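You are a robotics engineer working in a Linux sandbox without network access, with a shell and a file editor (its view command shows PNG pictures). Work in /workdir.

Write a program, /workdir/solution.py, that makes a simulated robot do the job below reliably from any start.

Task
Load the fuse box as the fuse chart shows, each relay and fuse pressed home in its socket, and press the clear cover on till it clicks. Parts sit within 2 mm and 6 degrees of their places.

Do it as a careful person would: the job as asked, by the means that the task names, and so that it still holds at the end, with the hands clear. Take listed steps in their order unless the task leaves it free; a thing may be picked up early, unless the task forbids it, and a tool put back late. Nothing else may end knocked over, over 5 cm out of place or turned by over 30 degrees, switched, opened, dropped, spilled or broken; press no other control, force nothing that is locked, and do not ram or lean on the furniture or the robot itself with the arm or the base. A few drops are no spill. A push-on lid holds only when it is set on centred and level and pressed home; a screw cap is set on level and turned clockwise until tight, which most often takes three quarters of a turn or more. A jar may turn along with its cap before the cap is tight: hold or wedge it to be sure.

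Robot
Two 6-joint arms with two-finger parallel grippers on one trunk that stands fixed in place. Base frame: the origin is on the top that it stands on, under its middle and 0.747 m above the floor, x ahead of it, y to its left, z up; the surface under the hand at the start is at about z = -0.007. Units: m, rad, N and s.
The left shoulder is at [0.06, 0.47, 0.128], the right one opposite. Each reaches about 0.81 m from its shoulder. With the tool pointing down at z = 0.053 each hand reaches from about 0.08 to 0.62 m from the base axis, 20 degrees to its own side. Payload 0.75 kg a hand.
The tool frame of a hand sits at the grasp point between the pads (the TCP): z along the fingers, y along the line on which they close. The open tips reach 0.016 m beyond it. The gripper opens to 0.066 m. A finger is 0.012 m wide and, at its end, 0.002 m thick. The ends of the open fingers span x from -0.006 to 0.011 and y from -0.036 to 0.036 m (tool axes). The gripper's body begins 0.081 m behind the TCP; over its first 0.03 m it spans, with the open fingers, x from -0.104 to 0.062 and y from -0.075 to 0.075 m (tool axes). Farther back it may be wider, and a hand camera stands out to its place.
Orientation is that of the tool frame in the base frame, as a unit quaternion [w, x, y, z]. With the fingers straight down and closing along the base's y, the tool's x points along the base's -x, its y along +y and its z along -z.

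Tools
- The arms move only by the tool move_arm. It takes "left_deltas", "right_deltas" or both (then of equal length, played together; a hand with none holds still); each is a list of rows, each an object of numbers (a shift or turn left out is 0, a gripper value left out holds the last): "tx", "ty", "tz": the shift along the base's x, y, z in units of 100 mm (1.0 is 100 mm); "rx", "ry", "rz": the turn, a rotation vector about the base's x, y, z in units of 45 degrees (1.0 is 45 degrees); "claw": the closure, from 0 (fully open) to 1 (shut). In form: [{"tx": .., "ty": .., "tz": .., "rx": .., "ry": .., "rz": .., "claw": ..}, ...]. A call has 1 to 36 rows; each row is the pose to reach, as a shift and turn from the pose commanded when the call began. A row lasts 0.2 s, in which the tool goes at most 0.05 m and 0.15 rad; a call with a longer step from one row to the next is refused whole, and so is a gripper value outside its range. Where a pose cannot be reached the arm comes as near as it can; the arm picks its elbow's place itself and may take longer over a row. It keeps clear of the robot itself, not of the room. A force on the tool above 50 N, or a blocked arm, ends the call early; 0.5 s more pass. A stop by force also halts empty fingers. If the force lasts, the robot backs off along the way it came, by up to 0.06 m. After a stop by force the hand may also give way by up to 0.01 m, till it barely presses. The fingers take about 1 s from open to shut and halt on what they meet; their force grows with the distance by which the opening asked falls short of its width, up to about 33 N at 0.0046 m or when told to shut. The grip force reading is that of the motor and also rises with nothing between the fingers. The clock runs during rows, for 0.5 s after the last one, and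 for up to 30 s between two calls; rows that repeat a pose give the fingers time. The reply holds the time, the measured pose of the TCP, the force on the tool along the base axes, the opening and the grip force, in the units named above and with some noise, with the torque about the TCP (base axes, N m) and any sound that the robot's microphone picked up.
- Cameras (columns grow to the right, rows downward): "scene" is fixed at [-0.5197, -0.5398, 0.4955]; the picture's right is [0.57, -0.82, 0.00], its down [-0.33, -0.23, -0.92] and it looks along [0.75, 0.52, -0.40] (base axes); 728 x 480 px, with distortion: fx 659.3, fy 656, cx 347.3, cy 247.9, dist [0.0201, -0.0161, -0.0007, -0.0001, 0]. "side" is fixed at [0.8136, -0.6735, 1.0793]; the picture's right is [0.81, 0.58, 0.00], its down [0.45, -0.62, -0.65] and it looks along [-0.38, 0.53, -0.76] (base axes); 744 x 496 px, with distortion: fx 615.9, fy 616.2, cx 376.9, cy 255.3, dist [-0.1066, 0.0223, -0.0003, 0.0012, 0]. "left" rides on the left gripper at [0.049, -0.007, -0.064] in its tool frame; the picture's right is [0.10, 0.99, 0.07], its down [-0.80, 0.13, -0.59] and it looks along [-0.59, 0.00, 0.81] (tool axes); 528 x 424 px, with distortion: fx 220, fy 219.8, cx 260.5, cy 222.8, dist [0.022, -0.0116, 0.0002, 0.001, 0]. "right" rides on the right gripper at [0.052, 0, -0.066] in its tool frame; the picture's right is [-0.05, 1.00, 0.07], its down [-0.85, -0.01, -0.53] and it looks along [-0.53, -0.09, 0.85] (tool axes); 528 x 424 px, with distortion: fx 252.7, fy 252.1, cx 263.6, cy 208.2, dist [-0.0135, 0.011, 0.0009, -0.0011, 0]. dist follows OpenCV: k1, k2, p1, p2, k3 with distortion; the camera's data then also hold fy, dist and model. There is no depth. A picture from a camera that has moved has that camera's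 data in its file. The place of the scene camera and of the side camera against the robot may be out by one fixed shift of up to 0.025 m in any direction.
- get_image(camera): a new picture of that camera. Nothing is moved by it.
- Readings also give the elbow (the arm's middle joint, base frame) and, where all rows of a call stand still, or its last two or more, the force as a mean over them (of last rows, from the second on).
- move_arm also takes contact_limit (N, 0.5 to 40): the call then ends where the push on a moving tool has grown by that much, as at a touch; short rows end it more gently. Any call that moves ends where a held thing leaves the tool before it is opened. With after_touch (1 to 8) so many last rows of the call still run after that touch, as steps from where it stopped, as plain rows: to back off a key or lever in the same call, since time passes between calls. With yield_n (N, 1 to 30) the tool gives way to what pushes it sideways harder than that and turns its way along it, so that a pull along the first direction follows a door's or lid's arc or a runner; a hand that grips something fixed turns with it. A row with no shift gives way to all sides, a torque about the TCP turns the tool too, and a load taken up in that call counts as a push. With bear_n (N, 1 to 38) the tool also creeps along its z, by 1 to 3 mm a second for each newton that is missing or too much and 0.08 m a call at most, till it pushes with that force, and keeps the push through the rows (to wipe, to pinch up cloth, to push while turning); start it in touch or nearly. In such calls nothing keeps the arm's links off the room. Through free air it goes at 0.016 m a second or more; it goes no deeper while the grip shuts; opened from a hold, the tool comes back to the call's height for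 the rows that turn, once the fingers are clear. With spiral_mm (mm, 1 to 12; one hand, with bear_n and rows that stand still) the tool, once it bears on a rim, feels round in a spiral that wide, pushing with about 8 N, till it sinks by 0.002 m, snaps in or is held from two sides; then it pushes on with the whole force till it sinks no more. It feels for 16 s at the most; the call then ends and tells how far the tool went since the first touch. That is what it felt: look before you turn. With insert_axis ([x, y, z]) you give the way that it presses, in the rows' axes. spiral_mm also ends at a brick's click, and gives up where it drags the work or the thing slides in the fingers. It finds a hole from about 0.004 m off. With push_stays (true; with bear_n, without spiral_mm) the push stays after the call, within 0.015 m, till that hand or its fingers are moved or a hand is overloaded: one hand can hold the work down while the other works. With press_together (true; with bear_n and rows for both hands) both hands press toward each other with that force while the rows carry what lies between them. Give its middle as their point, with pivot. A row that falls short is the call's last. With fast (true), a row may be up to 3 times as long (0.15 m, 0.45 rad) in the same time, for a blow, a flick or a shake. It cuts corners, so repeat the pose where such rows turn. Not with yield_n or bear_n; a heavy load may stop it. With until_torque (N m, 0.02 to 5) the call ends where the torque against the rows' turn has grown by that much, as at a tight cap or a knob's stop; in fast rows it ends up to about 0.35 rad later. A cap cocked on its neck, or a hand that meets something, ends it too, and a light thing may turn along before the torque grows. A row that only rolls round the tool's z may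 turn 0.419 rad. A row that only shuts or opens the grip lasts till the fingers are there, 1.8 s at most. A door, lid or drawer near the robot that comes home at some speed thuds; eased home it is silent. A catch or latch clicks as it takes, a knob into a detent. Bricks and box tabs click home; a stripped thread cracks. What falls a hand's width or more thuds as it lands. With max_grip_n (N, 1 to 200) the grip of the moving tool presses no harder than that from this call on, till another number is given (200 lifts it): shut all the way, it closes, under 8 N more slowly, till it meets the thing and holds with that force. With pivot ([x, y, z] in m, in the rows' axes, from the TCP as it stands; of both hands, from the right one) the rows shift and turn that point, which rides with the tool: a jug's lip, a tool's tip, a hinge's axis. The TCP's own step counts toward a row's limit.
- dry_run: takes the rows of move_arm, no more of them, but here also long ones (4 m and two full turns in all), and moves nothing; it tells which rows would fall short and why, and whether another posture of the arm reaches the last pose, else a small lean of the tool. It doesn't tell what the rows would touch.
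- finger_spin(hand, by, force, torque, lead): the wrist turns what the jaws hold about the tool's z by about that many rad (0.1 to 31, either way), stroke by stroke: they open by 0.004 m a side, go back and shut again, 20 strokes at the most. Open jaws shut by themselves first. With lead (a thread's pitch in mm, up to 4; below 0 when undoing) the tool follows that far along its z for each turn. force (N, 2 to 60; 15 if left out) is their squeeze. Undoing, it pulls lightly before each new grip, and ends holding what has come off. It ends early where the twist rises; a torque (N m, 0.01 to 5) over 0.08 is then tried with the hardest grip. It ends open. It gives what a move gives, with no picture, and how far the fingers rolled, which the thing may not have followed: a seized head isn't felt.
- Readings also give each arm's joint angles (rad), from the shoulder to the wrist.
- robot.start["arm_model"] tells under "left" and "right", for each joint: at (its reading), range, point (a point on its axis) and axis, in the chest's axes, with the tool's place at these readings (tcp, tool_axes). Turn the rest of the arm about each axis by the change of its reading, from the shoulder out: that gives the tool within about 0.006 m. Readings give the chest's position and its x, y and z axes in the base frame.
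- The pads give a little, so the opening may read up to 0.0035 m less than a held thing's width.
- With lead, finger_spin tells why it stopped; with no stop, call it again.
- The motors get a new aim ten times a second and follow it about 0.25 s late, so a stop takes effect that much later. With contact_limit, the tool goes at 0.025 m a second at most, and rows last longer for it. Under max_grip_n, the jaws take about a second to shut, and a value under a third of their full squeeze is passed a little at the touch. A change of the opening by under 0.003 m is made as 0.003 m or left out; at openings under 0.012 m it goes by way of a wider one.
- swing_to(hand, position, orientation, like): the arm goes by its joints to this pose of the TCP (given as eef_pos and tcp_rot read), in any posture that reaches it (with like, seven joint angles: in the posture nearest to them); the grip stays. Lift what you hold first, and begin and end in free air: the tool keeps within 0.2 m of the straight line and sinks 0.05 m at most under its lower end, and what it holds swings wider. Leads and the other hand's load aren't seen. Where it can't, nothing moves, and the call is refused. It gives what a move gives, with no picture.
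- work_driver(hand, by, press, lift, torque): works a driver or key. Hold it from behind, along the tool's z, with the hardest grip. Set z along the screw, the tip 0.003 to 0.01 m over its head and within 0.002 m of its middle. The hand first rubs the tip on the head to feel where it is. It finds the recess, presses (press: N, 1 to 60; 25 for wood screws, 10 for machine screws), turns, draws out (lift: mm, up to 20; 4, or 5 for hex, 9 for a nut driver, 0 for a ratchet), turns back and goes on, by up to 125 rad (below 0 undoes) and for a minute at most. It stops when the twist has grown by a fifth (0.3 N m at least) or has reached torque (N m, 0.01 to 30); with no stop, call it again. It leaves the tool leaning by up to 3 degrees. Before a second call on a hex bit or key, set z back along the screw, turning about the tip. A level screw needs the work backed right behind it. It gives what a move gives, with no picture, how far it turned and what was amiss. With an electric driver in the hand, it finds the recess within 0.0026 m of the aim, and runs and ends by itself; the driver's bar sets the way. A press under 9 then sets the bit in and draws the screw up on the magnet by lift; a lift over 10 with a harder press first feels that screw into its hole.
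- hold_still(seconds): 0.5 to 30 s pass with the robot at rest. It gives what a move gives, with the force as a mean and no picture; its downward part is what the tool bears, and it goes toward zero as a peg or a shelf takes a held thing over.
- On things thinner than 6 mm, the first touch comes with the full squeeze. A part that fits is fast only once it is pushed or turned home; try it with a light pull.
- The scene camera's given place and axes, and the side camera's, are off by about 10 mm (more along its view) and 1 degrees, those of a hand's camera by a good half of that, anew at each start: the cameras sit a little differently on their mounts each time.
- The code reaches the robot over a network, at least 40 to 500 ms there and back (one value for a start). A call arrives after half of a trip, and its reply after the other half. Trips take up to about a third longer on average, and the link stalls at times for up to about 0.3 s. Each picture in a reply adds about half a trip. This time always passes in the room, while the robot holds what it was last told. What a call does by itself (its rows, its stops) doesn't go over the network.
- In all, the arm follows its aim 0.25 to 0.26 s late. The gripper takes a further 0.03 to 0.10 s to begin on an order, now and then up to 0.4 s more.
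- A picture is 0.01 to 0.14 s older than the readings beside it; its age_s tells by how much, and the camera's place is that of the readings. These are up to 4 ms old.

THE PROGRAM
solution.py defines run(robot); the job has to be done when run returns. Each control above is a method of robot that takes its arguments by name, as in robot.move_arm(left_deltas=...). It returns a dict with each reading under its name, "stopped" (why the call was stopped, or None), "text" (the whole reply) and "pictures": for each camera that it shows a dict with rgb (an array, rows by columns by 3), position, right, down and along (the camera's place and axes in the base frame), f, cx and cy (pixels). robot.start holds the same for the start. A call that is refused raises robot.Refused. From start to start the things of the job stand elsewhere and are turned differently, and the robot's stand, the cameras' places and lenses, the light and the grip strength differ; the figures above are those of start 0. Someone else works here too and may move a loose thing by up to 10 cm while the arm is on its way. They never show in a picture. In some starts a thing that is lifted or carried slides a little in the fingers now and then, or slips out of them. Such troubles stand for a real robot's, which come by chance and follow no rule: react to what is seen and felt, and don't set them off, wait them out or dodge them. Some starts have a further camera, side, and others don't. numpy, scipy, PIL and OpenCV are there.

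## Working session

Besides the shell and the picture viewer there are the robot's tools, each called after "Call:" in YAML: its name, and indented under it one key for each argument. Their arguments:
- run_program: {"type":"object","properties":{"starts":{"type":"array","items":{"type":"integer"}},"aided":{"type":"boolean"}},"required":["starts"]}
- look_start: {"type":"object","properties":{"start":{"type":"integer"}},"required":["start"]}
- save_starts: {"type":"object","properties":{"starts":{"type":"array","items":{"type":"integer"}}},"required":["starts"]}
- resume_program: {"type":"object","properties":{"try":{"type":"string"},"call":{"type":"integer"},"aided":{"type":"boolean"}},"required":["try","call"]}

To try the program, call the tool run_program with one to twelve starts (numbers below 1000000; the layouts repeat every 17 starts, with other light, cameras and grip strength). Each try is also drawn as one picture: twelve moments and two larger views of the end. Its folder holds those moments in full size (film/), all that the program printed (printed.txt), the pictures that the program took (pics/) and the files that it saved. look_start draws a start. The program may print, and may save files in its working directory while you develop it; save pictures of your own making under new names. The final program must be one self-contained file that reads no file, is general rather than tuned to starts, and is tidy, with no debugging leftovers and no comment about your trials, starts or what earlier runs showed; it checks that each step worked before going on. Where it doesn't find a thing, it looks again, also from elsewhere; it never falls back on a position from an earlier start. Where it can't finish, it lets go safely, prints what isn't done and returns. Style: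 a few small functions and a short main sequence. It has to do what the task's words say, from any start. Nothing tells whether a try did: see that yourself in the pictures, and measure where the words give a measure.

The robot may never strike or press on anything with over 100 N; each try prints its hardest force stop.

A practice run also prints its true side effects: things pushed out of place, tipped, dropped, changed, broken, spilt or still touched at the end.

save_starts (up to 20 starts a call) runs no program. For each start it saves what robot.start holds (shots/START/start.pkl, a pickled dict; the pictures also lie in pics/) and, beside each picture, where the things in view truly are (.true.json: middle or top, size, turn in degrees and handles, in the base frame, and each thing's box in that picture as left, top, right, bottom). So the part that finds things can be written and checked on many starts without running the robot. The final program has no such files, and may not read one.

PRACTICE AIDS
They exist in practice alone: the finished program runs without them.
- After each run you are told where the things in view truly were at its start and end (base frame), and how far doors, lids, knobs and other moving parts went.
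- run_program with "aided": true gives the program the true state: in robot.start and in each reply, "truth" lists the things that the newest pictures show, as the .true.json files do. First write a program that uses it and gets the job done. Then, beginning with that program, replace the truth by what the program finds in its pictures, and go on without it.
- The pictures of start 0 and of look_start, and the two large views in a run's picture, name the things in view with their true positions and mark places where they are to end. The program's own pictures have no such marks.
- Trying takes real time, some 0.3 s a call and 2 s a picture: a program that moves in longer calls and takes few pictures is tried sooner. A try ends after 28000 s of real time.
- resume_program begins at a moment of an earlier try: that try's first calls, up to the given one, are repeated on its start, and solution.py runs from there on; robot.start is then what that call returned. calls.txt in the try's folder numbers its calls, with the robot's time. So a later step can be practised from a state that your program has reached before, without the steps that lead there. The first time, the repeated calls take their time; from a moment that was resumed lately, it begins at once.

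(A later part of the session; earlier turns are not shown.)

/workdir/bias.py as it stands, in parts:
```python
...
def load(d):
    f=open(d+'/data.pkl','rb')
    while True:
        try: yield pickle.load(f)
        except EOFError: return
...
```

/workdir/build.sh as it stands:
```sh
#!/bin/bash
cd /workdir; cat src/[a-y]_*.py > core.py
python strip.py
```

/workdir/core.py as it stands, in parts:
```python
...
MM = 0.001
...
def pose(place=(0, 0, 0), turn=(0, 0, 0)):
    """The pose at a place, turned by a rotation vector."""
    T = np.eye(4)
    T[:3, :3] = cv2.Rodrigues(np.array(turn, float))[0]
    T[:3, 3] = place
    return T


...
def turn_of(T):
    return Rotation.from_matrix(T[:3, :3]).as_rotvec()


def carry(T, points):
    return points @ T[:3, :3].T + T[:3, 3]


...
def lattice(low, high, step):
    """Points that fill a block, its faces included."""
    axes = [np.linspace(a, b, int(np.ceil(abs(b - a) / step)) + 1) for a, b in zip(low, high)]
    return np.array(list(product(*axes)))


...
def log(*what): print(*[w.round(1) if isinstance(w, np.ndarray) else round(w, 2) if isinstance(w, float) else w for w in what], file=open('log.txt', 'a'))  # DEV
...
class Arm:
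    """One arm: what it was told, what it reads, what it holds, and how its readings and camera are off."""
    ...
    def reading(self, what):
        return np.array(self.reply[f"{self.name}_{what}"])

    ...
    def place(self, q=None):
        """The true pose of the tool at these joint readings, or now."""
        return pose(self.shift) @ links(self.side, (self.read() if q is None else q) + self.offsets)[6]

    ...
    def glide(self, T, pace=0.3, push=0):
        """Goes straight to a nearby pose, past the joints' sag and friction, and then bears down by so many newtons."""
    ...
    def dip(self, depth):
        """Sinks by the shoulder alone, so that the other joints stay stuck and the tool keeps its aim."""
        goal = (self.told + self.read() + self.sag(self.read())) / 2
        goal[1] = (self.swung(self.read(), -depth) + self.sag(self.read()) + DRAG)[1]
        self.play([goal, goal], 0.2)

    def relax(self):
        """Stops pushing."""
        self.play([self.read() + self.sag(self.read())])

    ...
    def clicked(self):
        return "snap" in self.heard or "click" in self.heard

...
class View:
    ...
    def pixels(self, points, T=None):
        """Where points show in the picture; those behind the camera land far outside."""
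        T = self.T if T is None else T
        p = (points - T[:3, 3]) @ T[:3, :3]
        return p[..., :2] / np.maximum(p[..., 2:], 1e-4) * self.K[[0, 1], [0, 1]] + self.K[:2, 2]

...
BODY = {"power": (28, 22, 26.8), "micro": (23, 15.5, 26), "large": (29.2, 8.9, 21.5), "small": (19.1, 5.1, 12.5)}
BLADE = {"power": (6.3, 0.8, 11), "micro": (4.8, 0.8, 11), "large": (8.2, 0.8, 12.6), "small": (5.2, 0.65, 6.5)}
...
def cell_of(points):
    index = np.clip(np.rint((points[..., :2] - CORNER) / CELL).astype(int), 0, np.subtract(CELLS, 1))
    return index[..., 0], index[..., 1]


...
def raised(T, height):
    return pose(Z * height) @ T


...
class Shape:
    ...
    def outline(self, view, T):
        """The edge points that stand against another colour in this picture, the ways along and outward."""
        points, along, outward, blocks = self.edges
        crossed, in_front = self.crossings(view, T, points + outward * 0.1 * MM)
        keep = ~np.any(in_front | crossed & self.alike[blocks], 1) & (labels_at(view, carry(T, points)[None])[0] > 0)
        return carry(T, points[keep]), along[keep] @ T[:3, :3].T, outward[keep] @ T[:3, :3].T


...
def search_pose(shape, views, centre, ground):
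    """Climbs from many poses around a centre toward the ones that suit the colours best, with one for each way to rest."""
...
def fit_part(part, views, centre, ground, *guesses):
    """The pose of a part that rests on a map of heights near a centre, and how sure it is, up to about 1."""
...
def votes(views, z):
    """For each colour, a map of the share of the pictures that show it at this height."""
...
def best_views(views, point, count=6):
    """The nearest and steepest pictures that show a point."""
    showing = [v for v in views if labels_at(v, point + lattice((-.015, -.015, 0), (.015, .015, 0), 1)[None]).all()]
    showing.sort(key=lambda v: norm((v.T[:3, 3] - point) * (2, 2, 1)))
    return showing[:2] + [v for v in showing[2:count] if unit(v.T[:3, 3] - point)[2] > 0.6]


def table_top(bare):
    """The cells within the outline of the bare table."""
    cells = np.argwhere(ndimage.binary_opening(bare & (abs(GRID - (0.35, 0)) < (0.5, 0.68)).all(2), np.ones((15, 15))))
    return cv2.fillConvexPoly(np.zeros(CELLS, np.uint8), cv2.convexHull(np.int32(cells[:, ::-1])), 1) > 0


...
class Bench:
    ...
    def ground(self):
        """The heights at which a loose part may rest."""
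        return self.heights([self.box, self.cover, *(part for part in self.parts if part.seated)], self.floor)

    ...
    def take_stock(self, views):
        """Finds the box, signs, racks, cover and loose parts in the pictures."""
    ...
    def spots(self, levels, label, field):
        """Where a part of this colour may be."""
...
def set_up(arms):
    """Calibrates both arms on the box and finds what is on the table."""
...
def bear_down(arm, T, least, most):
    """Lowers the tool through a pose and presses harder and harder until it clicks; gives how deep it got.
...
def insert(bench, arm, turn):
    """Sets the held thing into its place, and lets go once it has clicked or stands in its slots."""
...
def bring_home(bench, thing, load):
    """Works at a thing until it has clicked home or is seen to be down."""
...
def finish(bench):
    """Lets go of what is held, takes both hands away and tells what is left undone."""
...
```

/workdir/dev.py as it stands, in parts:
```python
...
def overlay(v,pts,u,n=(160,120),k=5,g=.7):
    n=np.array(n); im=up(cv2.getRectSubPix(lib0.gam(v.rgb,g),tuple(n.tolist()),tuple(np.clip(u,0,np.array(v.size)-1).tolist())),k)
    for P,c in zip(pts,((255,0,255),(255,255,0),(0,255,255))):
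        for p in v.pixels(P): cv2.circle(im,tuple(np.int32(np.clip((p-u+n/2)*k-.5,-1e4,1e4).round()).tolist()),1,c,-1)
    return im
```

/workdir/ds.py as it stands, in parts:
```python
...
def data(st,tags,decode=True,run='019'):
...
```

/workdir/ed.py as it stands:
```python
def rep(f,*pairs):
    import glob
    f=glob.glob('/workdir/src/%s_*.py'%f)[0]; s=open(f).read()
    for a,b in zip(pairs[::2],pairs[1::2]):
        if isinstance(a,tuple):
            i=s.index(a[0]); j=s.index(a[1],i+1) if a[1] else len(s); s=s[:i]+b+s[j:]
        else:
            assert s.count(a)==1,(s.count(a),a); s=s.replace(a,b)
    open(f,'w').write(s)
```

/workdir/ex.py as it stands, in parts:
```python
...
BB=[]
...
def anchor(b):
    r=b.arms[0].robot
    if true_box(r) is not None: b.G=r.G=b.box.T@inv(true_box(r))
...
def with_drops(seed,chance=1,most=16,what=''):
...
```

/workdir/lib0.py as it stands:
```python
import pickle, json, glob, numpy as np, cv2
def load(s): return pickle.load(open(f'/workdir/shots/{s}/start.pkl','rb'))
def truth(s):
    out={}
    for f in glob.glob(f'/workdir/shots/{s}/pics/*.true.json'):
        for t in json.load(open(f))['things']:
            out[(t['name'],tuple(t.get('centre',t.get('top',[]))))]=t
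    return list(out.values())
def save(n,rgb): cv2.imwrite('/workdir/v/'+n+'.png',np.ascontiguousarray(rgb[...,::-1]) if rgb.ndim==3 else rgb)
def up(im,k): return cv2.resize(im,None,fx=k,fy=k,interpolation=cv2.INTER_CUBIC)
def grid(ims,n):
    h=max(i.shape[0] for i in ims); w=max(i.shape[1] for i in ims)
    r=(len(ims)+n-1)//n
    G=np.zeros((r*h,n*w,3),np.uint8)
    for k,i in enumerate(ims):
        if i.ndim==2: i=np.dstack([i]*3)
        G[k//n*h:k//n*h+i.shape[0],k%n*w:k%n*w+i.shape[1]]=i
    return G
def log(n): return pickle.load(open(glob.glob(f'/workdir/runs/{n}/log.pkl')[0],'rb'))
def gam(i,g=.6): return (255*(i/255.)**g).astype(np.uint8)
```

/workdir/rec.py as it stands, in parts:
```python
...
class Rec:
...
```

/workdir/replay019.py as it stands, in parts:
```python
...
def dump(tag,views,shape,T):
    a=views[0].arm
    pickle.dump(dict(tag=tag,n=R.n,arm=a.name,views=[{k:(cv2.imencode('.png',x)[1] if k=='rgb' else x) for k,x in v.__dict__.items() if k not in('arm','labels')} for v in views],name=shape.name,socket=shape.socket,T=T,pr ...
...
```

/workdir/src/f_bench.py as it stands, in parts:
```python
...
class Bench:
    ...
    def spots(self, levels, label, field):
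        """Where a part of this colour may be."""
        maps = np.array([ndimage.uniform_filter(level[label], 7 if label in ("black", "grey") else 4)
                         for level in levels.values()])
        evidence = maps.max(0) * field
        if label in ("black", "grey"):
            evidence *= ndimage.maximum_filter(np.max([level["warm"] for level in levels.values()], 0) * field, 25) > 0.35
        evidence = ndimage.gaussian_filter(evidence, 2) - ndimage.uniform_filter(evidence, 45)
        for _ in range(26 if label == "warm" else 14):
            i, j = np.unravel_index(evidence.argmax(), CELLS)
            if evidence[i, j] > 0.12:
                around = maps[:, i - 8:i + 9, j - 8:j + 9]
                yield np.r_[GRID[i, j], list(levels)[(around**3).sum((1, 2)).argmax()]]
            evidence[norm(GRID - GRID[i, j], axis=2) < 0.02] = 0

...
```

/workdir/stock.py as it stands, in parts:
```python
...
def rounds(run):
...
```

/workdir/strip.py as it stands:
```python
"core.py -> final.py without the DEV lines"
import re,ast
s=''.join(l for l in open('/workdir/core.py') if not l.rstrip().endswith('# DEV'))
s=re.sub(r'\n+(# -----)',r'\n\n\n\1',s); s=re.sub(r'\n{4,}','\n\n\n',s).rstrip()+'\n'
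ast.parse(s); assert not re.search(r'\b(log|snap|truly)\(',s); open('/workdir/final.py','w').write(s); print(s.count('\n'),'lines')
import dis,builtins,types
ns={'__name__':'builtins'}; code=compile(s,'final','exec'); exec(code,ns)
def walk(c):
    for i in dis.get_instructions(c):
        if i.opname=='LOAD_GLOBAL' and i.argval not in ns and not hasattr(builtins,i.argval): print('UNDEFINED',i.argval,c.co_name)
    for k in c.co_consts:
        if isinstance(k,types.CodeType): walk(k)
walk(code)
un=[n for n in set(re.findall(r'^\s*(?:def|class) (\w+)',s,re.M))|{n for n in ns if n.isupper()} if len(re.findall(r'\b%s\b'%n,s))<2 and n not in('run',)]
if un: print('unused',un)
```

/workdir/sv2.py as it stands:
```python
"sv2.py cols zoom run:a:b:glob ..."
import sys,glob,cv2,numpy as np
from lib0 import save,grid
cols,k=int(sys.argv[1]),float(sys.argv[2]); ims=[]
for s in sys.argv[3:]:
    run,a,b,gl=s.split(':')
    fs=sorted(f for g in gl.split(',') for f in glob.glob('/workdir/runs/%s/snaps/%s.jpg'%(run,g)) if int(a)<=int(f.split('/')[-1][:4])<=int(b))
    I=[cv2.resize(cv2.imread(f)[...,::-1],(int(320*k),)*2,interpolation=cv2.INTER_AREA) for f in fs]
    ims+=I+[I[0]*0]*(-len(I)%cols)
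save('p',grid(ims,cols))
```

```bash
cd /workdir && cat > a.py <<'EOF'
from dev import *
import glob
for run in sorted(r.split('/')[-2] for g in sys.argv[1:] for r in glob.glob(f'/workdir/runs/{g}*/data.pkl')):
    f=open(f'runs/{run}/rec.pkl','rb'); last=None; n=0
    while True:
        try: name,kw,r=pickle.load(f)
        except Exception: break
        if isinstance(r,dict) and len(r.get('truth') or [])>=16: last=r['truth']
    box=[t for t in last if t['name']=='fuse box'][0]; s=box['size'][0]/.248
    b=pickle.load(open(sorted(glob.glob(f'runs/{run}/s[0-9]*.pkl'))[0],'rb')); s=b.scale; out=[]
    for t in last:
        if t is not box:
            k=t['name'].split()[0]; z=(t['centre'][2]+sum(t['foot_top_z']))/3*1e3-s*((38 if k=='small' else 43.5)+(BODY[k][2]-BLADE[k][2])/2); out.append((z,t['tilt']))
    z=np.array(out); print(run,' '.join('%.1f'%x for x in z[:,0]-np.median(z[:,0])),'tilt',z[:,1].max())
EOF
python a.py 031 043 053 056 057
```

```text
031_start26 0.0 -0.3 0.0 -0.3 0.0 0.0 0.0 0.0 0.0 0.0 0.0 0.0 -0.3 0.4 0.0 tilt 3.0
031_start27 -0.4 0.0 0.6 0.3 -0.4 0.0 0.0 0.0 0.0 0.0 -0.4 -0.4 -0.4 -0.4 -0.1 tilt 2.0
031_start28 0.1 0.6 0.5 -0.1 0.1 0.0 0.0 0.0 0.3 0.3 -0.2 -0.2 -0.2 -0.2 -0.2 tilt 1.0
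031_start31 0.0 0.1 0.0 0.1 0.0 -0.3 -0.3 -0.3 -0.3 0.0 -40.9 0.1 0.1 -40.9 -40.9 tilt 90.0
031_start32 -0.0 0.4 -0.0 -0.3 -0.0 0.3 0.3 0.0 0.0 0.0 -0.3 0.1 0.1 0.1 -0.3 tilt 1.0
031_start33 0.0 0.1 0.0 0.1 0.0 -0.0 -0.3 0.3 -0.0 0.3 -0.3 0.0 0.0 -0.3 -0.3 tilt 1.0
043_start37 0.3 0.0 0.3 0.0 -0.0 -0.5 -0.5 -0.5 -0.1 -0.5 0.1 0.1 0.1 0.1 0.1 tilt 1.0
043_start46 0.6 -0.0 0.2 -0.0 -0.4 0.0 0.0 0.0 0.0 0.0 -0.3 -0.3 0.0 0.0 -0.3 tilt 3.0
043_start48 -0.0 -0.3 -0.0 -0.3 -0.0 0.0 0.0 0.0 0.0 0.0 0.1 0.1 0.1 0.1 0.1 tilt 0.0
043_start52 -0.0 0.0 -0.0 0.0 -0.0 0.2 0.2 0.2 0.2 0.2 0.7 -0.3 -0.3 -0.3 -0.3 tilt 0.0
053_start101 -0.0 0.0 -0.0 0.0 -0.0 0.3 -0.4 0.3 -0.4 0.3 0.3 0.0 -0.3 0.0 -0.3 tilt 3.0
053_start109 -0.1 -0.1 -0.1 0.6 -0.1 -0.1 0.6 0.2 -0.1 -0.1 0.0 0.0 0.0 0.0 0.0 tilt 1.0
053_start111 0.0 -0.3 0.0 0.4 0.0 -0.0 -0.0 -0.0 -0.0 -0.0 0.0 0.0 0.0 0.0 0.0 tilt 1.0
053_start176 0.0 -0.3 0.0 0.1 0.0 0.1 0.4 0.4 0.4 0.4 -0.3 -0.3 -0.0 -0.3 -0.0 tilt 1.0
056_start201 -0.0 0.4 -0.0 -0.3 -0.0 0.3 0.0 -0.3 0.0 -0.3 0.1 0.1 0.1 0.8 -1.9 tilt 90.0
056_start60 0.3 -0.3 0.0 -0.3 0.0 -0.0 -0.0 -0.0 -0.0 -0.0 0.0 0.0 0.0 0.0 0.0 tilt 1.0
057_start53 -5.7 0.0 1.0 0.0 -0.0 0.2 0.2 0.2 0.2 0.2 -0.2 0.5 -0.2 -0.2 -0.2 tilt 90.0
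057_start55 0.3 0.1 0.0 0.1 0.0 0.2 0.2 -0.1 -0.1 -0.1 -0.3 1.4 -0.3 -0.3 -0.3 tilt 1.0
057_start58 0.2 -0.1 -0.1 -0.4 0.2 0.6 0.2 -0.1 -0.1 0.2 0.0 0.0 0.0 0.0 0.0 tilt 1.0
```

```bash
cd /workdir && cat > b.py <<'EOF'
from ed import rep
rep('h',('def bear_down(','def seen_in_slots'),'''def bear_down(arm, T, least, full):
    """Lowers the tool through a pose and presses harder and harder until it clicks; gives how deep it got.

    It gives up where a firm push leaves it short of the least depth, or where it sinks well beyond the full one.
    """
    def depth():
        return (T - arm.place())[2, 3]

    arm.heard = ""
    with suppress(Trouble):
        arm.dip(0.004 - depth())
        for push in (11, 20, 28, 35, 41, 46):
            log('  push', push, (arm.place() - T)[:3, 3] * 1e3, arm.reading('contact_force'))  # DEV
            if arm.clicked() or push > 25 and depth() < least or depth() > full + 0.003 or norm(arm.reading("contact_force")) > 40:
                break
            arm.glide(raised(T, -depth() - 0.004), 0.2, push)
        if arm.clicked() and depth() < full - 0.0015:
            log('  follow')  # DEV
            arm.glide(raised(T, -depth() - 0.003), 0.2, min(push, 35))
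        log('  push', push, (arm.place() - T)[:3, 3] * 1e3, arm.reading('contact_force'), arm.heard)  # DEV
    arm.relax()
    return depth()


''','thing.blade / 2 - 0.003, thing.blade + 0.003)','thing.blade / 2 - 0.003, thing.blade)','-0.003, part.blade + 0.004)','-0.003, part.blade + 0.001)')
EOF
python b.py && ./build.sh && cat > a.py <<'EOF'
from stock import *
keep={}
for b,V,tr,n in rounds('057_start53'):
    on=[t for t in tr if t['name']=='power relay' and t['tilt']>45 and t['centre'][2]>.03]
    if on and (len(keep)<3 or n>2200): keep[n]=(b,V,on[0])
pickle.dump(keep,open('/tmp/k53.pkl','wb')); print(list(keep))
EOF
cat > c.py <<'EOF'
from stock import *
ims=[]
for n,(b,V,t) in pickle.load(open('/tmp/k53.pkl','rb')).items():
    b.take_stock(V); c=carry(b.G,np.array(t['centre'])); W=best_views(V,c); p=b.parts[0]
    T,s=fit_part(p,W,c,b.ground()); print(n,c,t['yaw'],len(W),round(s,2),carry(T,p.centre),T[2,:3],[(carry(p.T,p.centre),round(p.sure,2)) for p in b.parts[:5:2] if not p.seated and p.T is not None])
    ims+=([overlay(v,[p.outline(v,T)[0]],v.pixels(c),(80,80),3) for v in W]*3)[:3]
save('p',grid(ims,6))
EOF
export OMP_NUM_THREADS=1; python a.py; python c.py
```

```text
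1825 lines
[377, 434, 491, 2210, 2320]
377 [0.2728 0.073  0.038 ] -180.0 2 0.75 [0.273  0.0772 0.0375] [0.3431 0.9391 0.0196] [(array([0.2652, 0.329 , 0.0166]), np.float64(0.79))]
434 [0.2728 0.073  0.038 ] -180.0 2 0.69 [0.2725 0.0772 0.0376] [ 0.2177  0.9702 -0.1065] [(array([0.2649, 0.3307, 0.0203]), np.float64(0.72))]
491 [0.2728 0.073  0.038 ] -180.0 2 0.69 [0.2718 0.0772 0.0391] [ 0.2948  0.954  -0.0541] [(array([0.2646, 0.3292, 0.0176]), np.float64(0.65))]
2210 [0.2828 0.0701 0.038 ] -177.0 2 0.22 [0.2798 0.0847 0.0411] [-0.0003  1.     -0.    ] [(array([ 0.3309, -0.0282,  0.0511]), np.float64(0.22))]
2320 [0.2838 0.0711 0.038 ] -177.0 2 0.33 [0.283  0.0755 0.0477] [-0.348   0.9374  0.0135] [(array([ 0.3275, -0.0345,  0.0541]), np.float64(0.24))]
```

View /workdir/v/p.png

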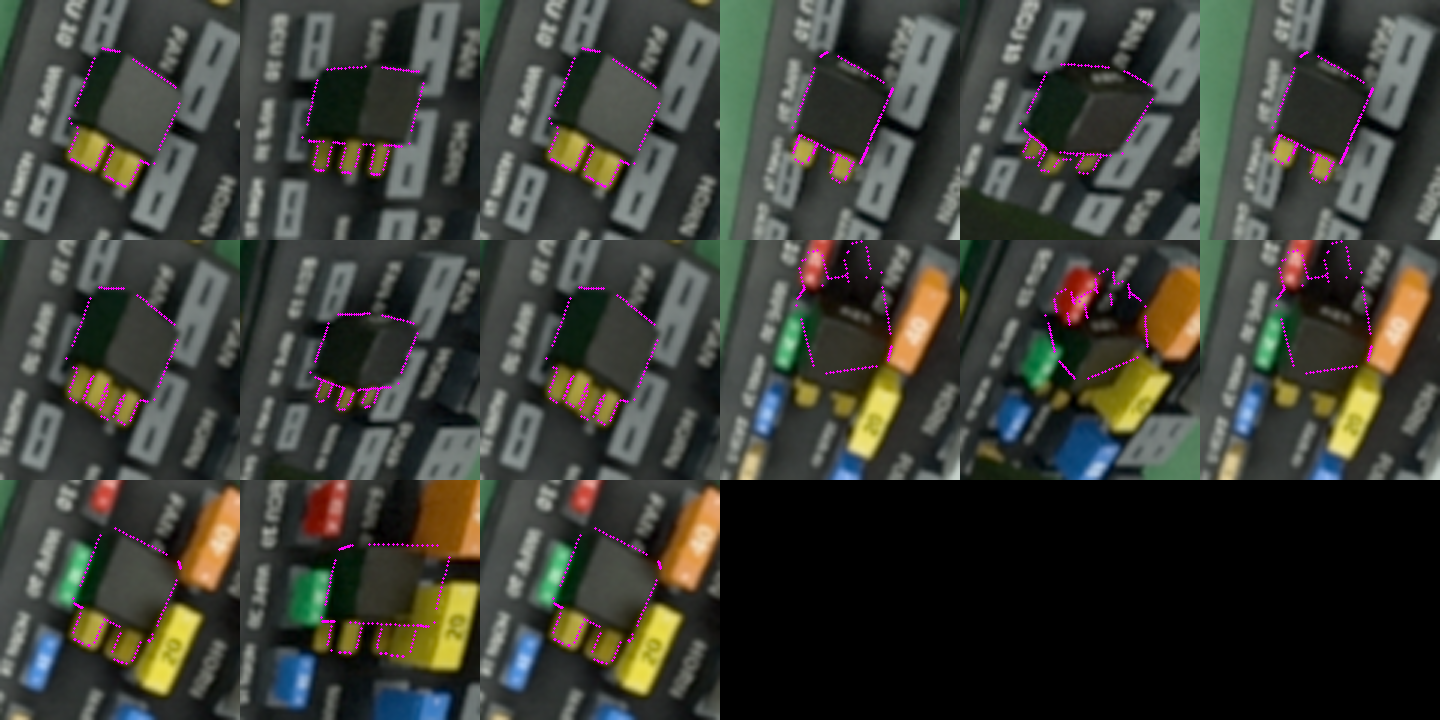

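```bash
cd /workdir && cat > b.py <<'EOF'
from ed import rep
rep('e','''        centres[:, 2] = np.maximum(centres[:, 2], table - MM - (turns[:, 2] @ corners.T).min(1))
''','''        under = ground[cell_of(centres)]
        centres[:, 2] = np.max([centres[:, 2], table - MM - (turns[:, 2] @ corners.T).min(1), under + shape.size[1] / 3], 0)
''',
''' - 0.06 * tilt
        score -= 15 * np.maximum(ground[cell_of(centres)] - table - 0.012, 0) * (shape.colour == "black")
''',''' - 0.06 * tilt
        score -= 0.25 * (under > table + 0.025) * (shape.colour == "black")  # The box itself is black.
''','search_pose(part, views, centre, ground))','search_pose(part, views, centre, inner))')
EOF
python b.py && ./build.sh && export OMP_NUM_THREADS=1 && python c.py | cut -c1-260
```

```text
1826 lines
377 [0.2728 0.073  0.038 ] -180.0 2 0.77 [0.273  0.0773 0.0373] [0.3527 0.9357 0.0109] [(array([0.2652, 0.3291, 0.0166]), np.float64(0.78))]
434 [0.2728 0.073  0.038 ] -180.0 2 0.68 [0.2725 0.0772 0.0375] [ 0.2113  0.9717 -0.1055] [(array([0.2649, 0.3307, 0.0204]), np.float64(0.71))]
491 [0.2728 0.073  0.038 ] -180.0 2 0.69 [0.2718 0.0772 0.0391] [ 0.2948  0.954  -0.0541] [(array([0.2646, 0.3291, 0.0174]), np.float64(0.65))]
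2210 [0.2828 0.0701 0.038 ] -177.0 2 0.17 [0.2794 0.0854 0.0437] [-0.0001  1.     -0.0001] [(array([ 0.3309, -0.0282,  0.0511]), np.float64(0.22))]
2320 [0.2838 0.0711 0.038 ] -177.0 2 0.33 [0.283  0.0755 0.0477] [-0.348   0.9374  0.0135] [(array([0.2514, 0.1051, 0.0353]), np.float64(0.26))]
```

```bash
cd /workdir && cat > a.py <<'EOF'
from stock import *
for n,(b,V,t) in list(pickle.load(open('/tmp/k53.pkl','rb')).items())[:3]:
    c=carry(b.G,np.array(t['centre'])); levels={z: votes(V,z) for z in b.table+np.array([4,13,22,33,46,61])*MM}; i,j=cell_of(c)
    print(n,[round(float(l['warm'][i-15:i+15,j-15:j+15].max()),2) for l in levels.values()],[round(float(l['black'][i,j]),2) for l in levels.values()])
    field=table_top(b.bare)&(b.fixed<b.table+.03)
    for k,s in enumerate(b.spots(levels,'black',field)):
        if norm((s-c)[:2])<.05: T,q=fit_part(b.parts[0],best_views(V,s),s,b.ground()); print('  ',k,((s-c)*1e3).round(),round(q,2),((carry(T,b.parts[0].centre)-c)*1e3).round())
    print(k)
EOF
export OMP_NUM_THREADS=1; python a.py
```

```text
377 [0.85, 0.86, 0.87, 0.97, 0.96, 0.94] [0.97, 0.93, 0.97, 0.97, 0.96, 0.96]
   13 [ 37. -29.   4.] -0.17 [ 46. -15.   5.]
13
434 [0.43, 0.51, 0.76, 0.91, 0.94, 0.91] [0.97, 0.93, 0.93, 0.95, 0.95, 0.94]
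13
491 [0.54, 0.63, 0.76, 0.94, 0.95, 0.87] [0.97, 0.96, 0.96, 0.81, 0.95, 0.95]
13
```

```bash
cd /workdir && sed -i 's/for _ in range(26 if label == "warm" else 14):/for _ in range(50 if self.rounds else 26 if label == "warm" else 14):/' src/f_bench.py && ./build.sh && export OMP_NUM_THREADS=1; python a.py; time python c.py | cut -c90-300
```

```text
1826 lines
377 [0.85, 0.86, 0.87, 0.97, 0.96, 0.94] [0.97, 0.93, 0.97, 0.97, 0.96, 0.96]
   13 [ 37. -29.   4.] -0.17 [ 46. -15.   5.]
   31 [ 11.  47. -38.] 0.17 [ 14.  50. -26.]
   33 [37. -9. 19.] -0.11 [44. -6. 11.]
   34 [-39.  25. -29.] 0.06 [-43.  22. -21.]
   38 [ 35.  11. -38.] -0.24 [42.  7.  0.]
   39 [ -9.  41. -29.] -0.35 [-6. 34. -5.]
   40 [ 17. -35. -38.] 0.39 [  7. -32.  -4.]
   45 [-33. -33. -20.] 0.18 [-37. -33.  -1.]
   48 [-35.   5. -29.] 0.33 [-19.   0.   1.]
49
434 [0.43, 0.51, 0.76, 0.91, 0.94, 0.91] [0.97, 0.93, 0.93, 0.95, 0.95, 0.94]
   27 [ 33. -11. -38.] -0.28 [42. -8.  2.]
   29 [  7.  47. -29.] 0.23 [  5.  50. -23.]
   35 [ 33.   9. -38.] -0.3 [42. 12. -5.]
   36 [  3. -49.  -9.] 0.38 [ -3. -40.  -4.]
   39 [ 33. -31. -38.] -0.11 [ 42. -30.  -2.]
   42 [-39.  19. -29.] 0.01 [-41.  26. -24.]
   49 [-33. -27. -29.] 0.05 [-21. -22. -12.]
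49
491 [0.54, 0.63, 0.76, 0.94, 0.95, 0.87] [0.97, 0.96, 0.96, 0.81, 0.95, 0.95]
   31 [ 43. -11.   4.] -0.14 [43. -8.  8.]
   34 [-39.  25. -29.] 0.16 [-42.  26. -20.]
   36 [43. 11.  4.] -0.3 [42.  1.  9.]
   39 [-35. -31. -20.] 0.17 [-38. -26.  -7.]
   40 [ 21.  45. -38.] 0.17 [ 18.  49. -29.]
   42 [-37.   5.   4.] 0.3 [-40.  -5.  -2.]
   43 [ 21. -35. -38.] 0.34 [ 19. -24.  11.]
   44 [-23.  43. -29.] -0.47 [-18.  47. -27.]
   46 [ -1.  45. -29.] 0.1 [  9.  48. -28.]
49
array([0.2762, 0.078 , 0.033 ]), np.float64(0.29)), (array([0.2652, 0.3291, 0.0166]), np.float64(0.78))]
 [(array([0.2724, 0.0774, 0.0384]), np.float64(0.39)), (array([0.2648, 0.3307, 0.0195]), np.float64(0.75))]
 [(array([0.2635, 0.0764, 0.0441]), np.float64(0.33)), (array([0.2647, 0.3293, 0.0169]), np.float64(0.73))]
] [(array([0.2839, 0.0139, 0.0426]), np.float64(0.31))]
] [(array([ 0.2894, -0.0173,  0.0332]), np.float64(0.3))]
real	7m43.059s
user	7m26.034s
sys	0m2.189s
```

```bash
cd /workdir && cat > b.py <<'EOF'
from ed import rep
rep('f','range(50 if self.rounds else 26','range(26',
'''        for like in {part.looks: part for part in loose}.values():
            for spot in self.spots(levels, like.looks[1], field & ~ndimage.binary_dilation(taken, iterations=2)):
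''','''        free = field & ~ndimage.binary_dilation(taken, iterations=2)
        by_brass = [spot + shift for spot in self.spots(levels, "warm", free & ndimage.binary_erosion(boxed, iterations=2))
                    for shift in lattice((-12, -12, 0), (12, 12, 0), 24) * MM]
        for like in {part.looks: part for part in loose}.values():
            for spot in (*self.spots(levels, like.looks[1], free), *(by_brass if "relay" in like.name else ())):
''')
EOF
python b.py && ./build.sh && export OMP_NUM_THREADS=1; time python c.py | cut -c90-300
```

```text
1829 lines
array([0.273 , 0.0772, 0.0373]), np.float64(0.46)), (array([0.2652, 0.3291, 0.0166]), np.float64(0.78))]
 [(array([0.2726, 0.0772, 0.0379]), np.float64(0.42)), (array([0.2649, 0.3307, 0.0204]), np.float64(0.71))]
 [(array([0.2718, 0.0771, 0.0389]), np.float64(0.41)), (array([0.2646, 0.3291, 0.0174]), np.float64(0.65))]
] [(array([0.2841, 0.0159, 0.0401]), np.float64(0.3))]
] [(array([0.2517, 0.1028, 0.0367]), np.float64(0.32))]
real	6m22.852s
user	6m4.303s
sys	0m2.039s
```

```bash
cd /workdir && cat > b.py <<'EOF'
from ed import rep
rep('e','''    return [pose(c - R @ shape.centre, turn_of(R)) for R, c in zip(turns, centres)]
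''','''    good = score[best] >= min(score.max(), max(score.max() - 0.35, 0.1))
    return [pose(c - R @ shape.centre, turn_of(R)) for R, c in zip(turns[good], centres[good])]
''')
EOF
python b.py && ./build.sh && cat > a.py <<'EOF'
from stock import *
import cProfile,pstats
b,V,t=pickle.load(open('/tmp/k53.pkl','rb'))[377]
cProfile.run('b.take_stock(V)','/tmp/prof'); pstats.Stats('/tmp/prof').sort_stats('cumtime').print_stats('core',12)
print([round(p.sure,2) for p in b.parts if not p.seated])
EOF
export OMP_NUM_THREADS=1; python a.py | tail -18 | cut -c1-330
```

```text
1830 lines
   List reduced from 199 to 12 due to restriction <12>

   ncalls  tottime  percall  cumtime  percall filename:lineno(function)
        1    0.005    0.005   82.737   82.737 /workdir/core.py:1048(take_stock)
        1    0.005    0.005   75.431   75.431 /workdir/core.py:1138(find_parts)
      150    0.097    0.001   72.989    0.487 /workdir/core.py:900(fit_part)
     1543    1.613    0.001   65.052    0.042 /workdir/core.py:827(refine_pose)
   296450    1.653    0.000   33.602    0.000 /workdir/core.py:842(<lambda>)
   299670    2.808    0.000   21.389    0.000 /workdir/core.py:822(edge_misses)
  1092976   18.581    0.000   18.581    0.000 /workdir/core.py:274(pixels)
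    21173    0.779    0.000    8.198    0.000 /workdir/core.py:751(outline)
      150    0.374    0.002    7.961    0.053 /workdir/core.py:798(search_pose)
   305466    1.553    0.000    7.530    0.000 /workdir/core.py:49(nudged)
     3183    2.119    0.001    7.323    0.002 /workdir/core.py:734(likeness)
    24718    1.965    0.000    6.472    0.000 /workdir/core.py:744(crossings)


[np.float64(0.46), np.float64(0.59), np.float64(0.78), np.float64(0.84), np.float64(0.86), np.float64(0.8), np.float64(0.8), np.float64(0.77), np.float64(0.83), np.float64(0.74), np.float64(0.74), np.float64(0.71), np.float64(0.81), np.float64(0.78)]
```

```bash
cd /workdir && cat > solution.py <<'EOF'
import sys; sys.path.insert(0,'/workdir')
from ex import *
def run(robot):
    with_drops(int(abs(robot.start['left_eef_pos'][0])*1e4),100,17); core.TRIES=5
    r=Rec(robot); b=set_up([Arm(r,h) for h in ('left','right')]); anchor(b); keep(b); BB.append(b)
    bring_home(b,b.cover,load_cover); keep(b); finish(b)
EOF
ls runs/057_start53/s*.pkl | tr '\n' ' '
```

```text
runs/057_start53/s1033.pkl runs/057_start53/s109.pkl runs/057_start53/s1100.pkl runs/057_start53/s1228.pkl runs/057_start53/s1351.pkl runs/057_start53/s1556.pkl runs/057_start53/s1692.pkl runs/057_start53/s1872.pkl runs/057_start53/s2012.pkl runs/057_start53/s2064.pkl runs/057_start53/s2189.pkl runs/057_start53/s226.pkl runs/057_start53/s2300.pkl runs/057_start53/s2433.pkl runs/057_start53/s2434.pkl runs/057_start53/s358.pkl runs/057_start53/s781.pkl runs/057_start53/s909.pkl 
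```

Call:
run_program:
  starts: [1,3,4,7,10,13]
  aided: true

```text
start 1: the program ran to its end; ended at 383 s after 282 calls; force stops 0; side effects: none; picture: runs/058_start1/film.png
truly, at the start (base frame, m): fuse box middle [0.269, -0.03, 0.017], turned -81.0 degrees; power relay middle [0.187, 0.103, 0.007], turned -59.0 degrees; micro relay middle [0.441, 0.146, 0.004], turned -162.0 degrees; power relay middle [0.234, 0.338, 0.01], turned -141.0 degrees; micro relay middle [0.348, 0.209, 0.013], turned 120.0 degrees; power relay middle [0.454, 0.009, 0.007], turned 43.0 degrees; large blade fuse middle [0.317, 0.334, 0.01], turned -30.0 degrees; large blade fuse middle [0.221, 0.184, 0.01], turned -81.0 degrees; large blade fuse middle [0.186, 0.25, 0.005], turned -98.0 degrees; large blade fuse middle [0.317, 0.132, 0.01], turned 128.0 degrees; large blade fuse middle [0.414, 0.247, 0.001], turned 26.0 degrees; small blade fuse middle [0.077, -0.335, -0.001], turned -101.0 degrees; small blade fuse middle [0.24, -0.357, 0.009], turned 2.0 degrees; small blade fuse middle [0.313, -0.272, -0.001], turned 9.0 degrees; small blade fuse middle [0.37, -0.054, -0.001], turned -162.0 degrees; small blade fuse middle [0.261, -0.191, -0.001], turned -51.0 degrees
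truly, at the end (base frame, m): fuse box middle [0.268, -0.028, 0.017], turned -80.0 degrees; power relay middle [0.187, 0.103, 0.007], turned -59.0 degrees; micro relay middle [0.441, 0.146, 0.004], turned -162.0 degrees; power relay middle [0.234, 0.338, 0.01], turned -141.0 degrees; micro relay middle [0.348, 0.209, 0.013], turned 120.0 degrees; power relay middle [0.454, 0.009, 0.007], turned 43.0 degrees; large blade fuse middle [0.317, 0.334, 0.01], turned -30.0 degrees; large blade fuse middle [0.221, 0.184, 0.01], turned -81.0 degrees; large blade fuse middle [0.186, 0.25, 0.005], turned -98.0 degrees; large blade fuse middle [0.317, 0.132, 0.01], turned 128.0 degrees; large blade fuse middle [0.414, 0.247, 0.001], turned 26.0 degrees; small blade fuse middle [0.077, -0.335, -0.001], turned -101.0 degrees; small blade fuse middle [0.24, -0.357, 0.009], turned 2.0 degrees; small blade fuse middle [0.313, -0.272, -0.001], turned 9.0 degrees; small blade fuse middle [0.37, -0.054, -0.001], turned -162.0 degrees; small blade fuse middle [0.261, -0.191, -0.001], turned -51.0 degrees
calibration rms 0.18 23
roll [-0.1  0.2 -0.8] 2.5
roll [-0.3  0.5 -0.7] 2.8
A step failed: dropped for practice
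A step failed: the fingers did not get round the cover
A step failed: the cover is not where it was seen
Not done: black power relay, grey micro relay, black power relay, grey micro relay, black power relay, orange large fuse, yellow large fuse, blue large fuse, green large fuse, red large fuse, red small fuse, green small fuse, blue small fuse, tan small fuse, yellow small fuse, red small fuse, cover

start 3: the program ran to its end; ended at 429 s after 270 calls; force stops 0; side effects: none; picture: runs/058_start3/film.png
truly, at the start (base frame, m): fuse box middle [0.278, -0.058, 0.013], turned -86.0 degrees; power relay middle [0.305, 0.104, 0.005], turned -29.0 degrees; micro relay middle [0.167, 0.145, 0.0], turned 92.0 degrees; power relay middle [0.229, 0.355, 0.003], turned 75.0 degrees; micro relay middle [0.42, 0.133, 0.0], turned -102.0 degrees; power relay middle [0.17, 0.1, 0.003], turned 148.0 degrees; large blade fuse middle [0.045, 0.273, -0.004], turned 60.0 degrees; large blade fuse middle [0.392, 0.198, -0.004], turned 83.0 degrees; large blade fuse middle [0.223, 0.092, -0.004], turned 43.0 degrees; large blade fuse middle [0.335, 0.416, -0.004], turned 161.0 degrees; large blade fuse middle [0.158, 0.017, -0.004], turned -41.0 degrees; small blade fuse middle [0.456, -0.124, -0.005], turned 99.0 degrees; small blade fuse middle [0.153, -0.191, -0.005], turned -168.0 degrees; small blade fuse middle [0.373, 0.033, -0.005], turned 66.0 degrees; small blade fuse middle [0.405, -0.143, -0.005], turned 1.0 degrees; small blade fuse middle [0.173, -0.064, -0.005], turned 86.0 degrees
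truly, at the end (base frame, m): fuse box middle [0.274, -0.055, 0.013], turned -85.0 degrees; power relay middle [0.305, 0.104, 0.005], turned -29.0 degrees; micro relay middle [0.167, 0.145, 0.0], turned 92.0 degrees; power relay middle [0.229, 0.355, 0.003], turned 75.0 degrees; micro relay middle [0.42, 0.133, 0.0], turned -102.0 degrees; power relay middle [0.17, 0.1, 0.003], turned 148.0 degrees; large blade fuse middle [0.045, 0.273, -0.004], turned 60.0 degrees; large blade fuse middle [0.392, 0.198, -0.004], turned 83.0 degrees; large blade fuse middle [0.223, 0.092, -0.004], turned 43.0 degrees; large blade fuse middle [0.335, 0.416, -0.004], turned 161.0 degrees; large blade fuse middle [0.158, 0.017, -0.004], turned -41.0 degrees; small blade fuse middle [0.456, -0.124, -0.005], turned 99.0 degrees; small blade fuse middle [0.153, -0.191, -0.005], turned -168.0 degrees; small blade fuse middle [0.373, 0.033, -0.005], turned 66.0 degrees; small blade fuse middle [0.405, -0.143, -0.005], turned 1.0 degrees; small blade fuse middle [0.173, -0.064, -0.005], turned 86.0 degrees
calibration rms 0.19 23
roll [ 0.3 -0.2 -1. ] 3.1
roll [ 0.2 -0.4 -0.6] 2.3
A step failed: dropped for practice
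A step failed: the cover is not where it was seen
A step failed: the cover is not where it was seen
Not done: black power relay, grey micro relay, black power relay, grey micro relay, black power relay, orange large fuse, yellow large fuse, blue large fuse, green large fuse, red large fuse, red small fuse, green small fuse, blue small fuse, tan small fuse, yellow small fuse, red small fuse, cover

start 4: the program ran to its end; ended at 323 s after 209 calls; force stops 0; side effects: none; picture: runs/058_start4/film.png
truly, at the start (base frame, m): fuse box middle [0.37, -0.041, 0.013], turned -9.0 degrees; power relay middle [0.418, 0.155, 0.002], turned 93.0 degrees; micro relay middle [0.14, 0.267, 0.009], turned -11.0 degrees; power relay middle [0.385, 0.25, 0.002], turned -27.0 degrees; micro relay middle [0.359, 0.123, -0.002], turned -62.0 degrees; power relay middle [0.171, -0.121, 0.002], turned 52.0 degrees; large blade fuse middle [0.274, 0.377, -0.005], turned 13.0 degrees; large blade fuse middle [0.185, 0.022, -0.005], turned 38.0 degrees; large blade fuse middle [0.048, 0.112, -0.005], turned -53.0 degrees; large blade fuse middle [0.308, 0.081, -0.005], turned 130.0 degrees; large blade fuse middle [0.238, -0.167, -0.005], turned 1.0 degrees; small blade fuse middle [0.144, -0.05, -0.007], turned -11.0 degrees; small blade fuse middle [0.451, -0.167, -0.007], turned 123.0 degrees; small blade fuse middle [0.326, -0.479, -0.007], turned 94.0 degrees; small blade fuse middle [0.173, -0.184, -0.007], turned -96.0 degrees; small blade fuse middle [0.122, -0.287, -0.007], turned 113.0 degrees
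truly, at the end (base frame, m): fuse box middle [0.37, -0.04, 0.013], turned -9.0 degrees; power relay middle [0.418, 0.155, 0.002], turned 93.0 degrees; micro relay middle [0.14, 0.267, 0.009], turned -11.0 degrees; power relay middle [0.385, 0.25, 0.002], turned -27.0 degrees; micro relay middle [0.359, 0.123, -0.002], turned -62.0 degrees; power relay middle [0.171, -0.121, 0.002], turned 52.0 degrees; large blade fuse middle [0.274, 0.377, -0.005], turned 13.0 degrees; large blade fuse middle [0.185, 0.022, -0.005], turned 38.0 degrees; large blade fuse middle [0.048, 0.112, -0.005], turned -53.0 degrees; large blade fuse middle [0.308, 0.081, -0.005], turned 130.0 degrees; large blade fuse middle [0.238, -0.167, -0.005], turned 1.0 degrees; small blade fuse middle [0.144, -0.05, -0.007], turned -11.0 degrees; small blade fuse middle [0.451, -0.167, -0.007], turned 123.0 degrees; small blade fuse middle [0.326, -0.479, -0.007], turned 94.0 degrees; small blade fuse middle [0.173, -0.184, -0.007], turned -96.0 degrees; small blade fuse middle [0.122, -0.287, -0.007], turned 113.0 degrees
calibration rms 0.13 23
roll [-0.4 -0.1  0.5] -0.9
roll [ 0.5  0.3 -0.4] -1.4
A step failed: dropped for practice
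Not done: black power relay, grey micro relay, black power relay, grey micro relay, black power relay, orange large fuse, yellow large fuse, blue large fuse, green large fuse, red large fuse, red small fuse, green small fuse, blue small fuse, tan small fuse, yellow small fuse, red small fuse

start 7: the program ran to its end; ended at 397 s after 282 calls; force stops 0; side effects: none; picture: runs/058_start7/film.png
truly, at the start (base frame, m): fuse box middle [0.307, 0.024, 0.021], turned -84.0 degrees; power relay middle [0.248, 0.441, 0.01], turned 55.0 degrees; micro relay middle [0.459, 0.063, 0.007], turned 122.0 degrees; power relay middle [0.153, 0.346, 0.01], turned -64.0 degrees; micro relay middle [0.506, 0.021, 0.007], turned -147.0 degrees; power relay middle [0.205, 0.233, 0.017], turned -103.0 degrees; large blade fuse middle [0.27, 0.277, 0.02], turned 90.0 degrees; large blade fuse middle [0.46, 0.193, 0.004], turned 147.0 degrees; large blade fuse middle [0.157, 0.195, 0.004], turned 105.0 degrees; large blade fuse middle [0.399, 0.303, 0.004], turned -61.0 degrees; large blade fuse middle [0.182, 0.065, 0.004], turned 78.0 degrees; small blade fuse middle [0.506, -0.065, 0.002], turned 87.0 degrees; small blade fuse middle [0.172, -0.194, 0.002], turned 154.0 degrees; small blade fuse middle [0.402, 0.062, 0.002], turned 179.0 degrees; small blade fuse middle [0.16, -0.049, 0.002], turned 14.0 degrees; small blade fuse middle [0.246, -0.224, 0.012], turned 180.0 degrees
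truly, at the end (base frame, m): fuse box middle [0.307, 0.024, 0.021], turned -84.0 degrees; power relay middle [0.248, 0.441, 0.01], turned 55.0 degrees; micro relay middle [0.466, 0.062, 0.007], turned 134.0 degrees; power relay middle [0.153, 0.346, 0.01], turned -64.0 degrees; micro relay middle [0.506, 0.021, 0.007], turned -147.0 degrees; power relay middle [0.205, 0.233, 0.017], turned -103.0 degrees; large blade fuse middle [0.27, 0.277, 0.02], turned 90.0 degrees; large blade fuse middle [0.46, 0.193, 0.004], turned 147.0 degrees; large blade fuse middle [0.157, 0.195, 0.004], turned 105.0 degrees; large blade fuse middle [0.399, 0.303, 0.004], turned -61.0 degrees; large blade fuse middle [0.182, 0.065, 0.004], turned 78.0 degrees; small blade fuse middle [0.506, -0.065, 0.002], turned 87.0 degrees; small blade fuse middle [0.172, -0.194, 0.002], turned 154.0 degrees; small blade fuse middle [0.402, 0.062, 0.002], turned 179.0 degrees; small blade fuse middle [0.16, -0.049, 0.002], turned 14.0 degrees; small blade fuse middle [0.246, -0.224, 0.012], turned 180.0 degrees
calibration rms 0.17 21
roll [ 0.3 -0.3 -0.5] 2.3
roll [ 0.2  0.4 -0.1] -3.0
A step failed: dropped for practice
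A step failed: the fingers did not get round the cover
A step failed: the fingers did not get round the cover
Not done: black power relay, grey micro relay, black power relay, grey micro relay, black power relay, orange large fuse, yellow large fuse, blue large fuse, green large fuse, red large fuse, red small fuse, green small fuse, blue small fuse, tan small fuse, yellow small fuse, red small fuse, cover

start 10: the program ran to its end; ended at 379 s after 256 calls; force stops 0; side effects: none; picture: runs/058_start10/film.png
truly, at the start (base frame, m): fuse box middle [0.382, 0.027, 0.02], turned -11.0 degrees; power relay middle [0.461, 0.348, 0.009], turned 102.0 degrees; micro relay middle [0.247, 0.267, 0.016], turned 81.0 degrees; power relay middle [0.317, 0.347, 0.019], turned 163.0 degrees; micro relay middle [0.193, 0.106, 0.006], turned 13.0 degrees; power relay middle [0.186, 0.064, 0.009], turned 82.0 degrees; large blade fuse middle [0.182, 0.316, 0.003], turned 94.0 degrees; large blade fuse middle [0.273, 0.4, 0.013], turned 81.0 degrees; large blade fuse middle [0.261, -0.091, 0.003], turned 88.0 degrees; large blade fuse middle [0.366, 0.362, 0.013], turned 164.0 degrees; large blade fuse middle [0.302, 0.458, 0.003], turned -137.0 degrees; small blade fuse middle [0.111, -0.262, 0.011], turned 161.0 degrees; small blade fuse middle [0.237, -0.34, 0.001], turned 81.0 degrees; small blade fuse middle [0.281, -0.375, 0.001], turned -84.0 degrees; small blade fuse middle [0.198, -0.011, 0.001], turned -138.0 degrees; small blade fuse middle [0.283, -0.187, 0.001], turned 33.0 degrees
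truly, at the end (base frame, m): fuse box middle [0.382, 0.027, 0.02], turned -11.0 degrees; power relay middle [0.461, 0.348, 0.009], turned 102.0 degrees; micro relay middle [0.247, 0.267, 0.016], turned 81.0 degrees; power relay middle [0.317, 0.347, 0.019], turned 163.0 degrees; micro relay middle [0.193, 0.106, 0.006], turned 13.0 degrees; power relay middle [0.186, 0.064, 0.009], turned 82.0 degrees; large blade fuse middle [0.182, 0.316, 0.003], turned 94.0 degrees; large blade fuse middle [0.273, 0.4, 0.013], turned 81.0 degrees; large blade fuse middle [0.261, -0.091, 0.003], turned 88.0 degrees; large blade fuse middle [0.366, 0.362, 0.013], turned 164.0 degrees; large blade fuse middle [0.302, 0.458, 0.003], turned -137.0 degrees; small blade fuse middle [0.111, -0.262, 0.011], turned 161.0 degrees; small blade fuse middle [0.237, -0.34, 0.001], turned 81.0 degrees; small blade fuse middle [0.281, -0.375, 0.001], turned -84.0 degrees; small blade fuse middle [0.198, -0.011, 0.001], turned -138.0 degrees; small blade fuse middle [0.283, -0.187, 0.001], turned 33.0 degrees
calibration rms 0.17 27
roll [ 0.1 -0.1 -0.1] 0.9
roll [-0.4  0.1 -0.8] 1.8
A step failed: the cover has moved
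A step failed: the cover is not where it was seen
A step failed: dropped for practice
Not done: black power relay, grey micro relay, black power relay, grey micro relay, black power relay, orange large fuse, yellow large fuse, blue large fuse, green large fuse, red large fuse, red small fuse, green small fuse, blue small fuse, tan small fuse, yellow small fuse, red small fuse, cover

start 13: the program ran to its end; ended at 308 s after 238 calls; force stops 0; side effects: none; picture: runs/058_start13/film.png
truly, at the start (base frame, m): fuse box middle [0.245, -0.053, 0.017], turned -174.0 degrees; power relay middle [0.253, 0.107, 0.006], turned 19.0 degrees; micro relay middle [0.176, 0.044, 0.003], turned -170.0 degrees; power relay middle [0.367, 0.158, 0.006], turned 87.0 degrees; micro relay middle [0.161, 0.108, 0.013], turned -127.0 degrees; power relay middle [0.446, 0.059, 0.006], turned -105.0 degrees; large blade fuse middle [0.257, 0.247, 0.0], turned -101.0 degrees; large blade fuse middle [0.309, 0.342, 0.0], turned 97.0 degrees; large blade fuse middle [0.381, 0.044, 0.0], turned 97.0 degrees; large blade fuse middle [0.132, 0.175, 0.014], turned 111.0 degrees; large blade fuse middle [0.236, 0.309, 0.0], turned -75.0 degrees; small blade fuse middle [0.434, -0.047, -0.002], turned -175.0 degrees; small blade fuse middle [0.394, -0.048, -0.002], turned 168.0 degrees; small blade fuse middle [0.206, -0.345, -0.002], turned -156.0 degrees; small blade fuse middle [0.289, -0.298, 0.008], turned 21.0 degrees; small blade fuse middle [0.281, -0.175, -0.002], turned 75.0 degrees
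truly, at the end (base frame, m): fuse box middle [0.245, -0.053, 0.017], turned -174.0 degrees; power relay middle [0.253, 0.107, 0.006], turned 19.0 degrees; micro relay middle [0.176, 0.044, 0.003], turned -170.0 degrees; power relay middle [0.367, 0.158, 0.006], turned 87.0 degrees; micro relay middle [0.161, 0.108, 0.013], turned -127.0 degrees; power relay middle [0.446, 0.059, 0.006], turned -105.0 degrees; large blade fuse middle [0.257, 0.247, 0.0], turned -101.0 degrees; large blade fuse middle [0.309, 0.342, 0.0], turned 97.0 degrees; large blade fuse middle [0.381, 0.044, 0.0], turned 97.0 degrees; large blade fuse middle [0.132, 0.175, 0.014], turned 111.0 degrees; large blade fuse middle [0.236, 0.309, 0.0], turned -75.0 degrees; small blade fuse middle [0.434, -0.047, -0.002], turned -175.0 degrees; small blade fuse middle [0.394, -0.048, -0.002], turned 168.0 degrees; small blade fuse middle [0.206, -0.345, -0.002], turned -156.0 degrees; small blade fuse middle [0.289, -0.298, 0.008], turned 21.0 degrees; small blade fuse middle [0.281, -0.175, -0.002], turned 75.0 degrees
calibration rms 0.23 22
roll [ 0.3  0.4 -2. ] 1.2
roll [ 0.2 -0.4 -1.1] -1.0
A step failed: dropped for practice
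Not done: black power relay, grey micro relay, black power relay, grey micro relay, black power relay, orange large fuse, yellow large fuse, blue large fuse, green large fuse, red large fuse, red small fuse, green small fuse, blue small fuse, tan small fuse, yellow small fuse, red small fuse
```

```bash
cd /workdir; for s in 1 3 7 10; do ls runs/058_start$s/snaps | grep examine0 | tr '\n' ' '; grep -h "DROP\|settle" runs/058_start$s/log.txt | awk '{printf "%s ", ($1=="settle")?$2:$0}'; echo; done; python sv2.py 6 0.9 '058_start1:150:230:*examine*,*hover*' '058_start3:150:300:*examine*' '058_start7:150:230:*examine*,*hover*'
```

```text
0133_examine0.jpg 0206_examine0.jpg 0281_examine0.jpg 0.6 0.58 0.48 0.65   DROP cover [299.4 -59.2 161.9] 7 12 None 0.26 0.53 0.46 0.43 0.29 0.58 0.5 0.34 
0126_examine0.jpg 0200_examine0.jpg 0269_examine0.jpg 0.6 0.65 0.56 0.64   DROP cover [286.  -55.9 118.1] 7 9 None 0.32 0.73 0.53 0.36 0.32 0.59 0.49 0.33 
0114_examine0.jpg 0189_examine0.jpg 0272_examine0.jpg 0.53 0.78 0.46 0.62   DROP cover [305.4  25.  132.8] 7 10 None 0.34 0.73 0.52 0.41 0.37 0.65 0.53 0.41 
0109_examine0.jpg 0119_examine0.jpg 0179_examine0.jpg 0.5 0.6 0.41 0.54 0.14 0.56 0.79 0.45 0.7   DROP cover [ 383.9 -238.7  134.3] 0 16 None 0.63 0.6 0.48 
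```

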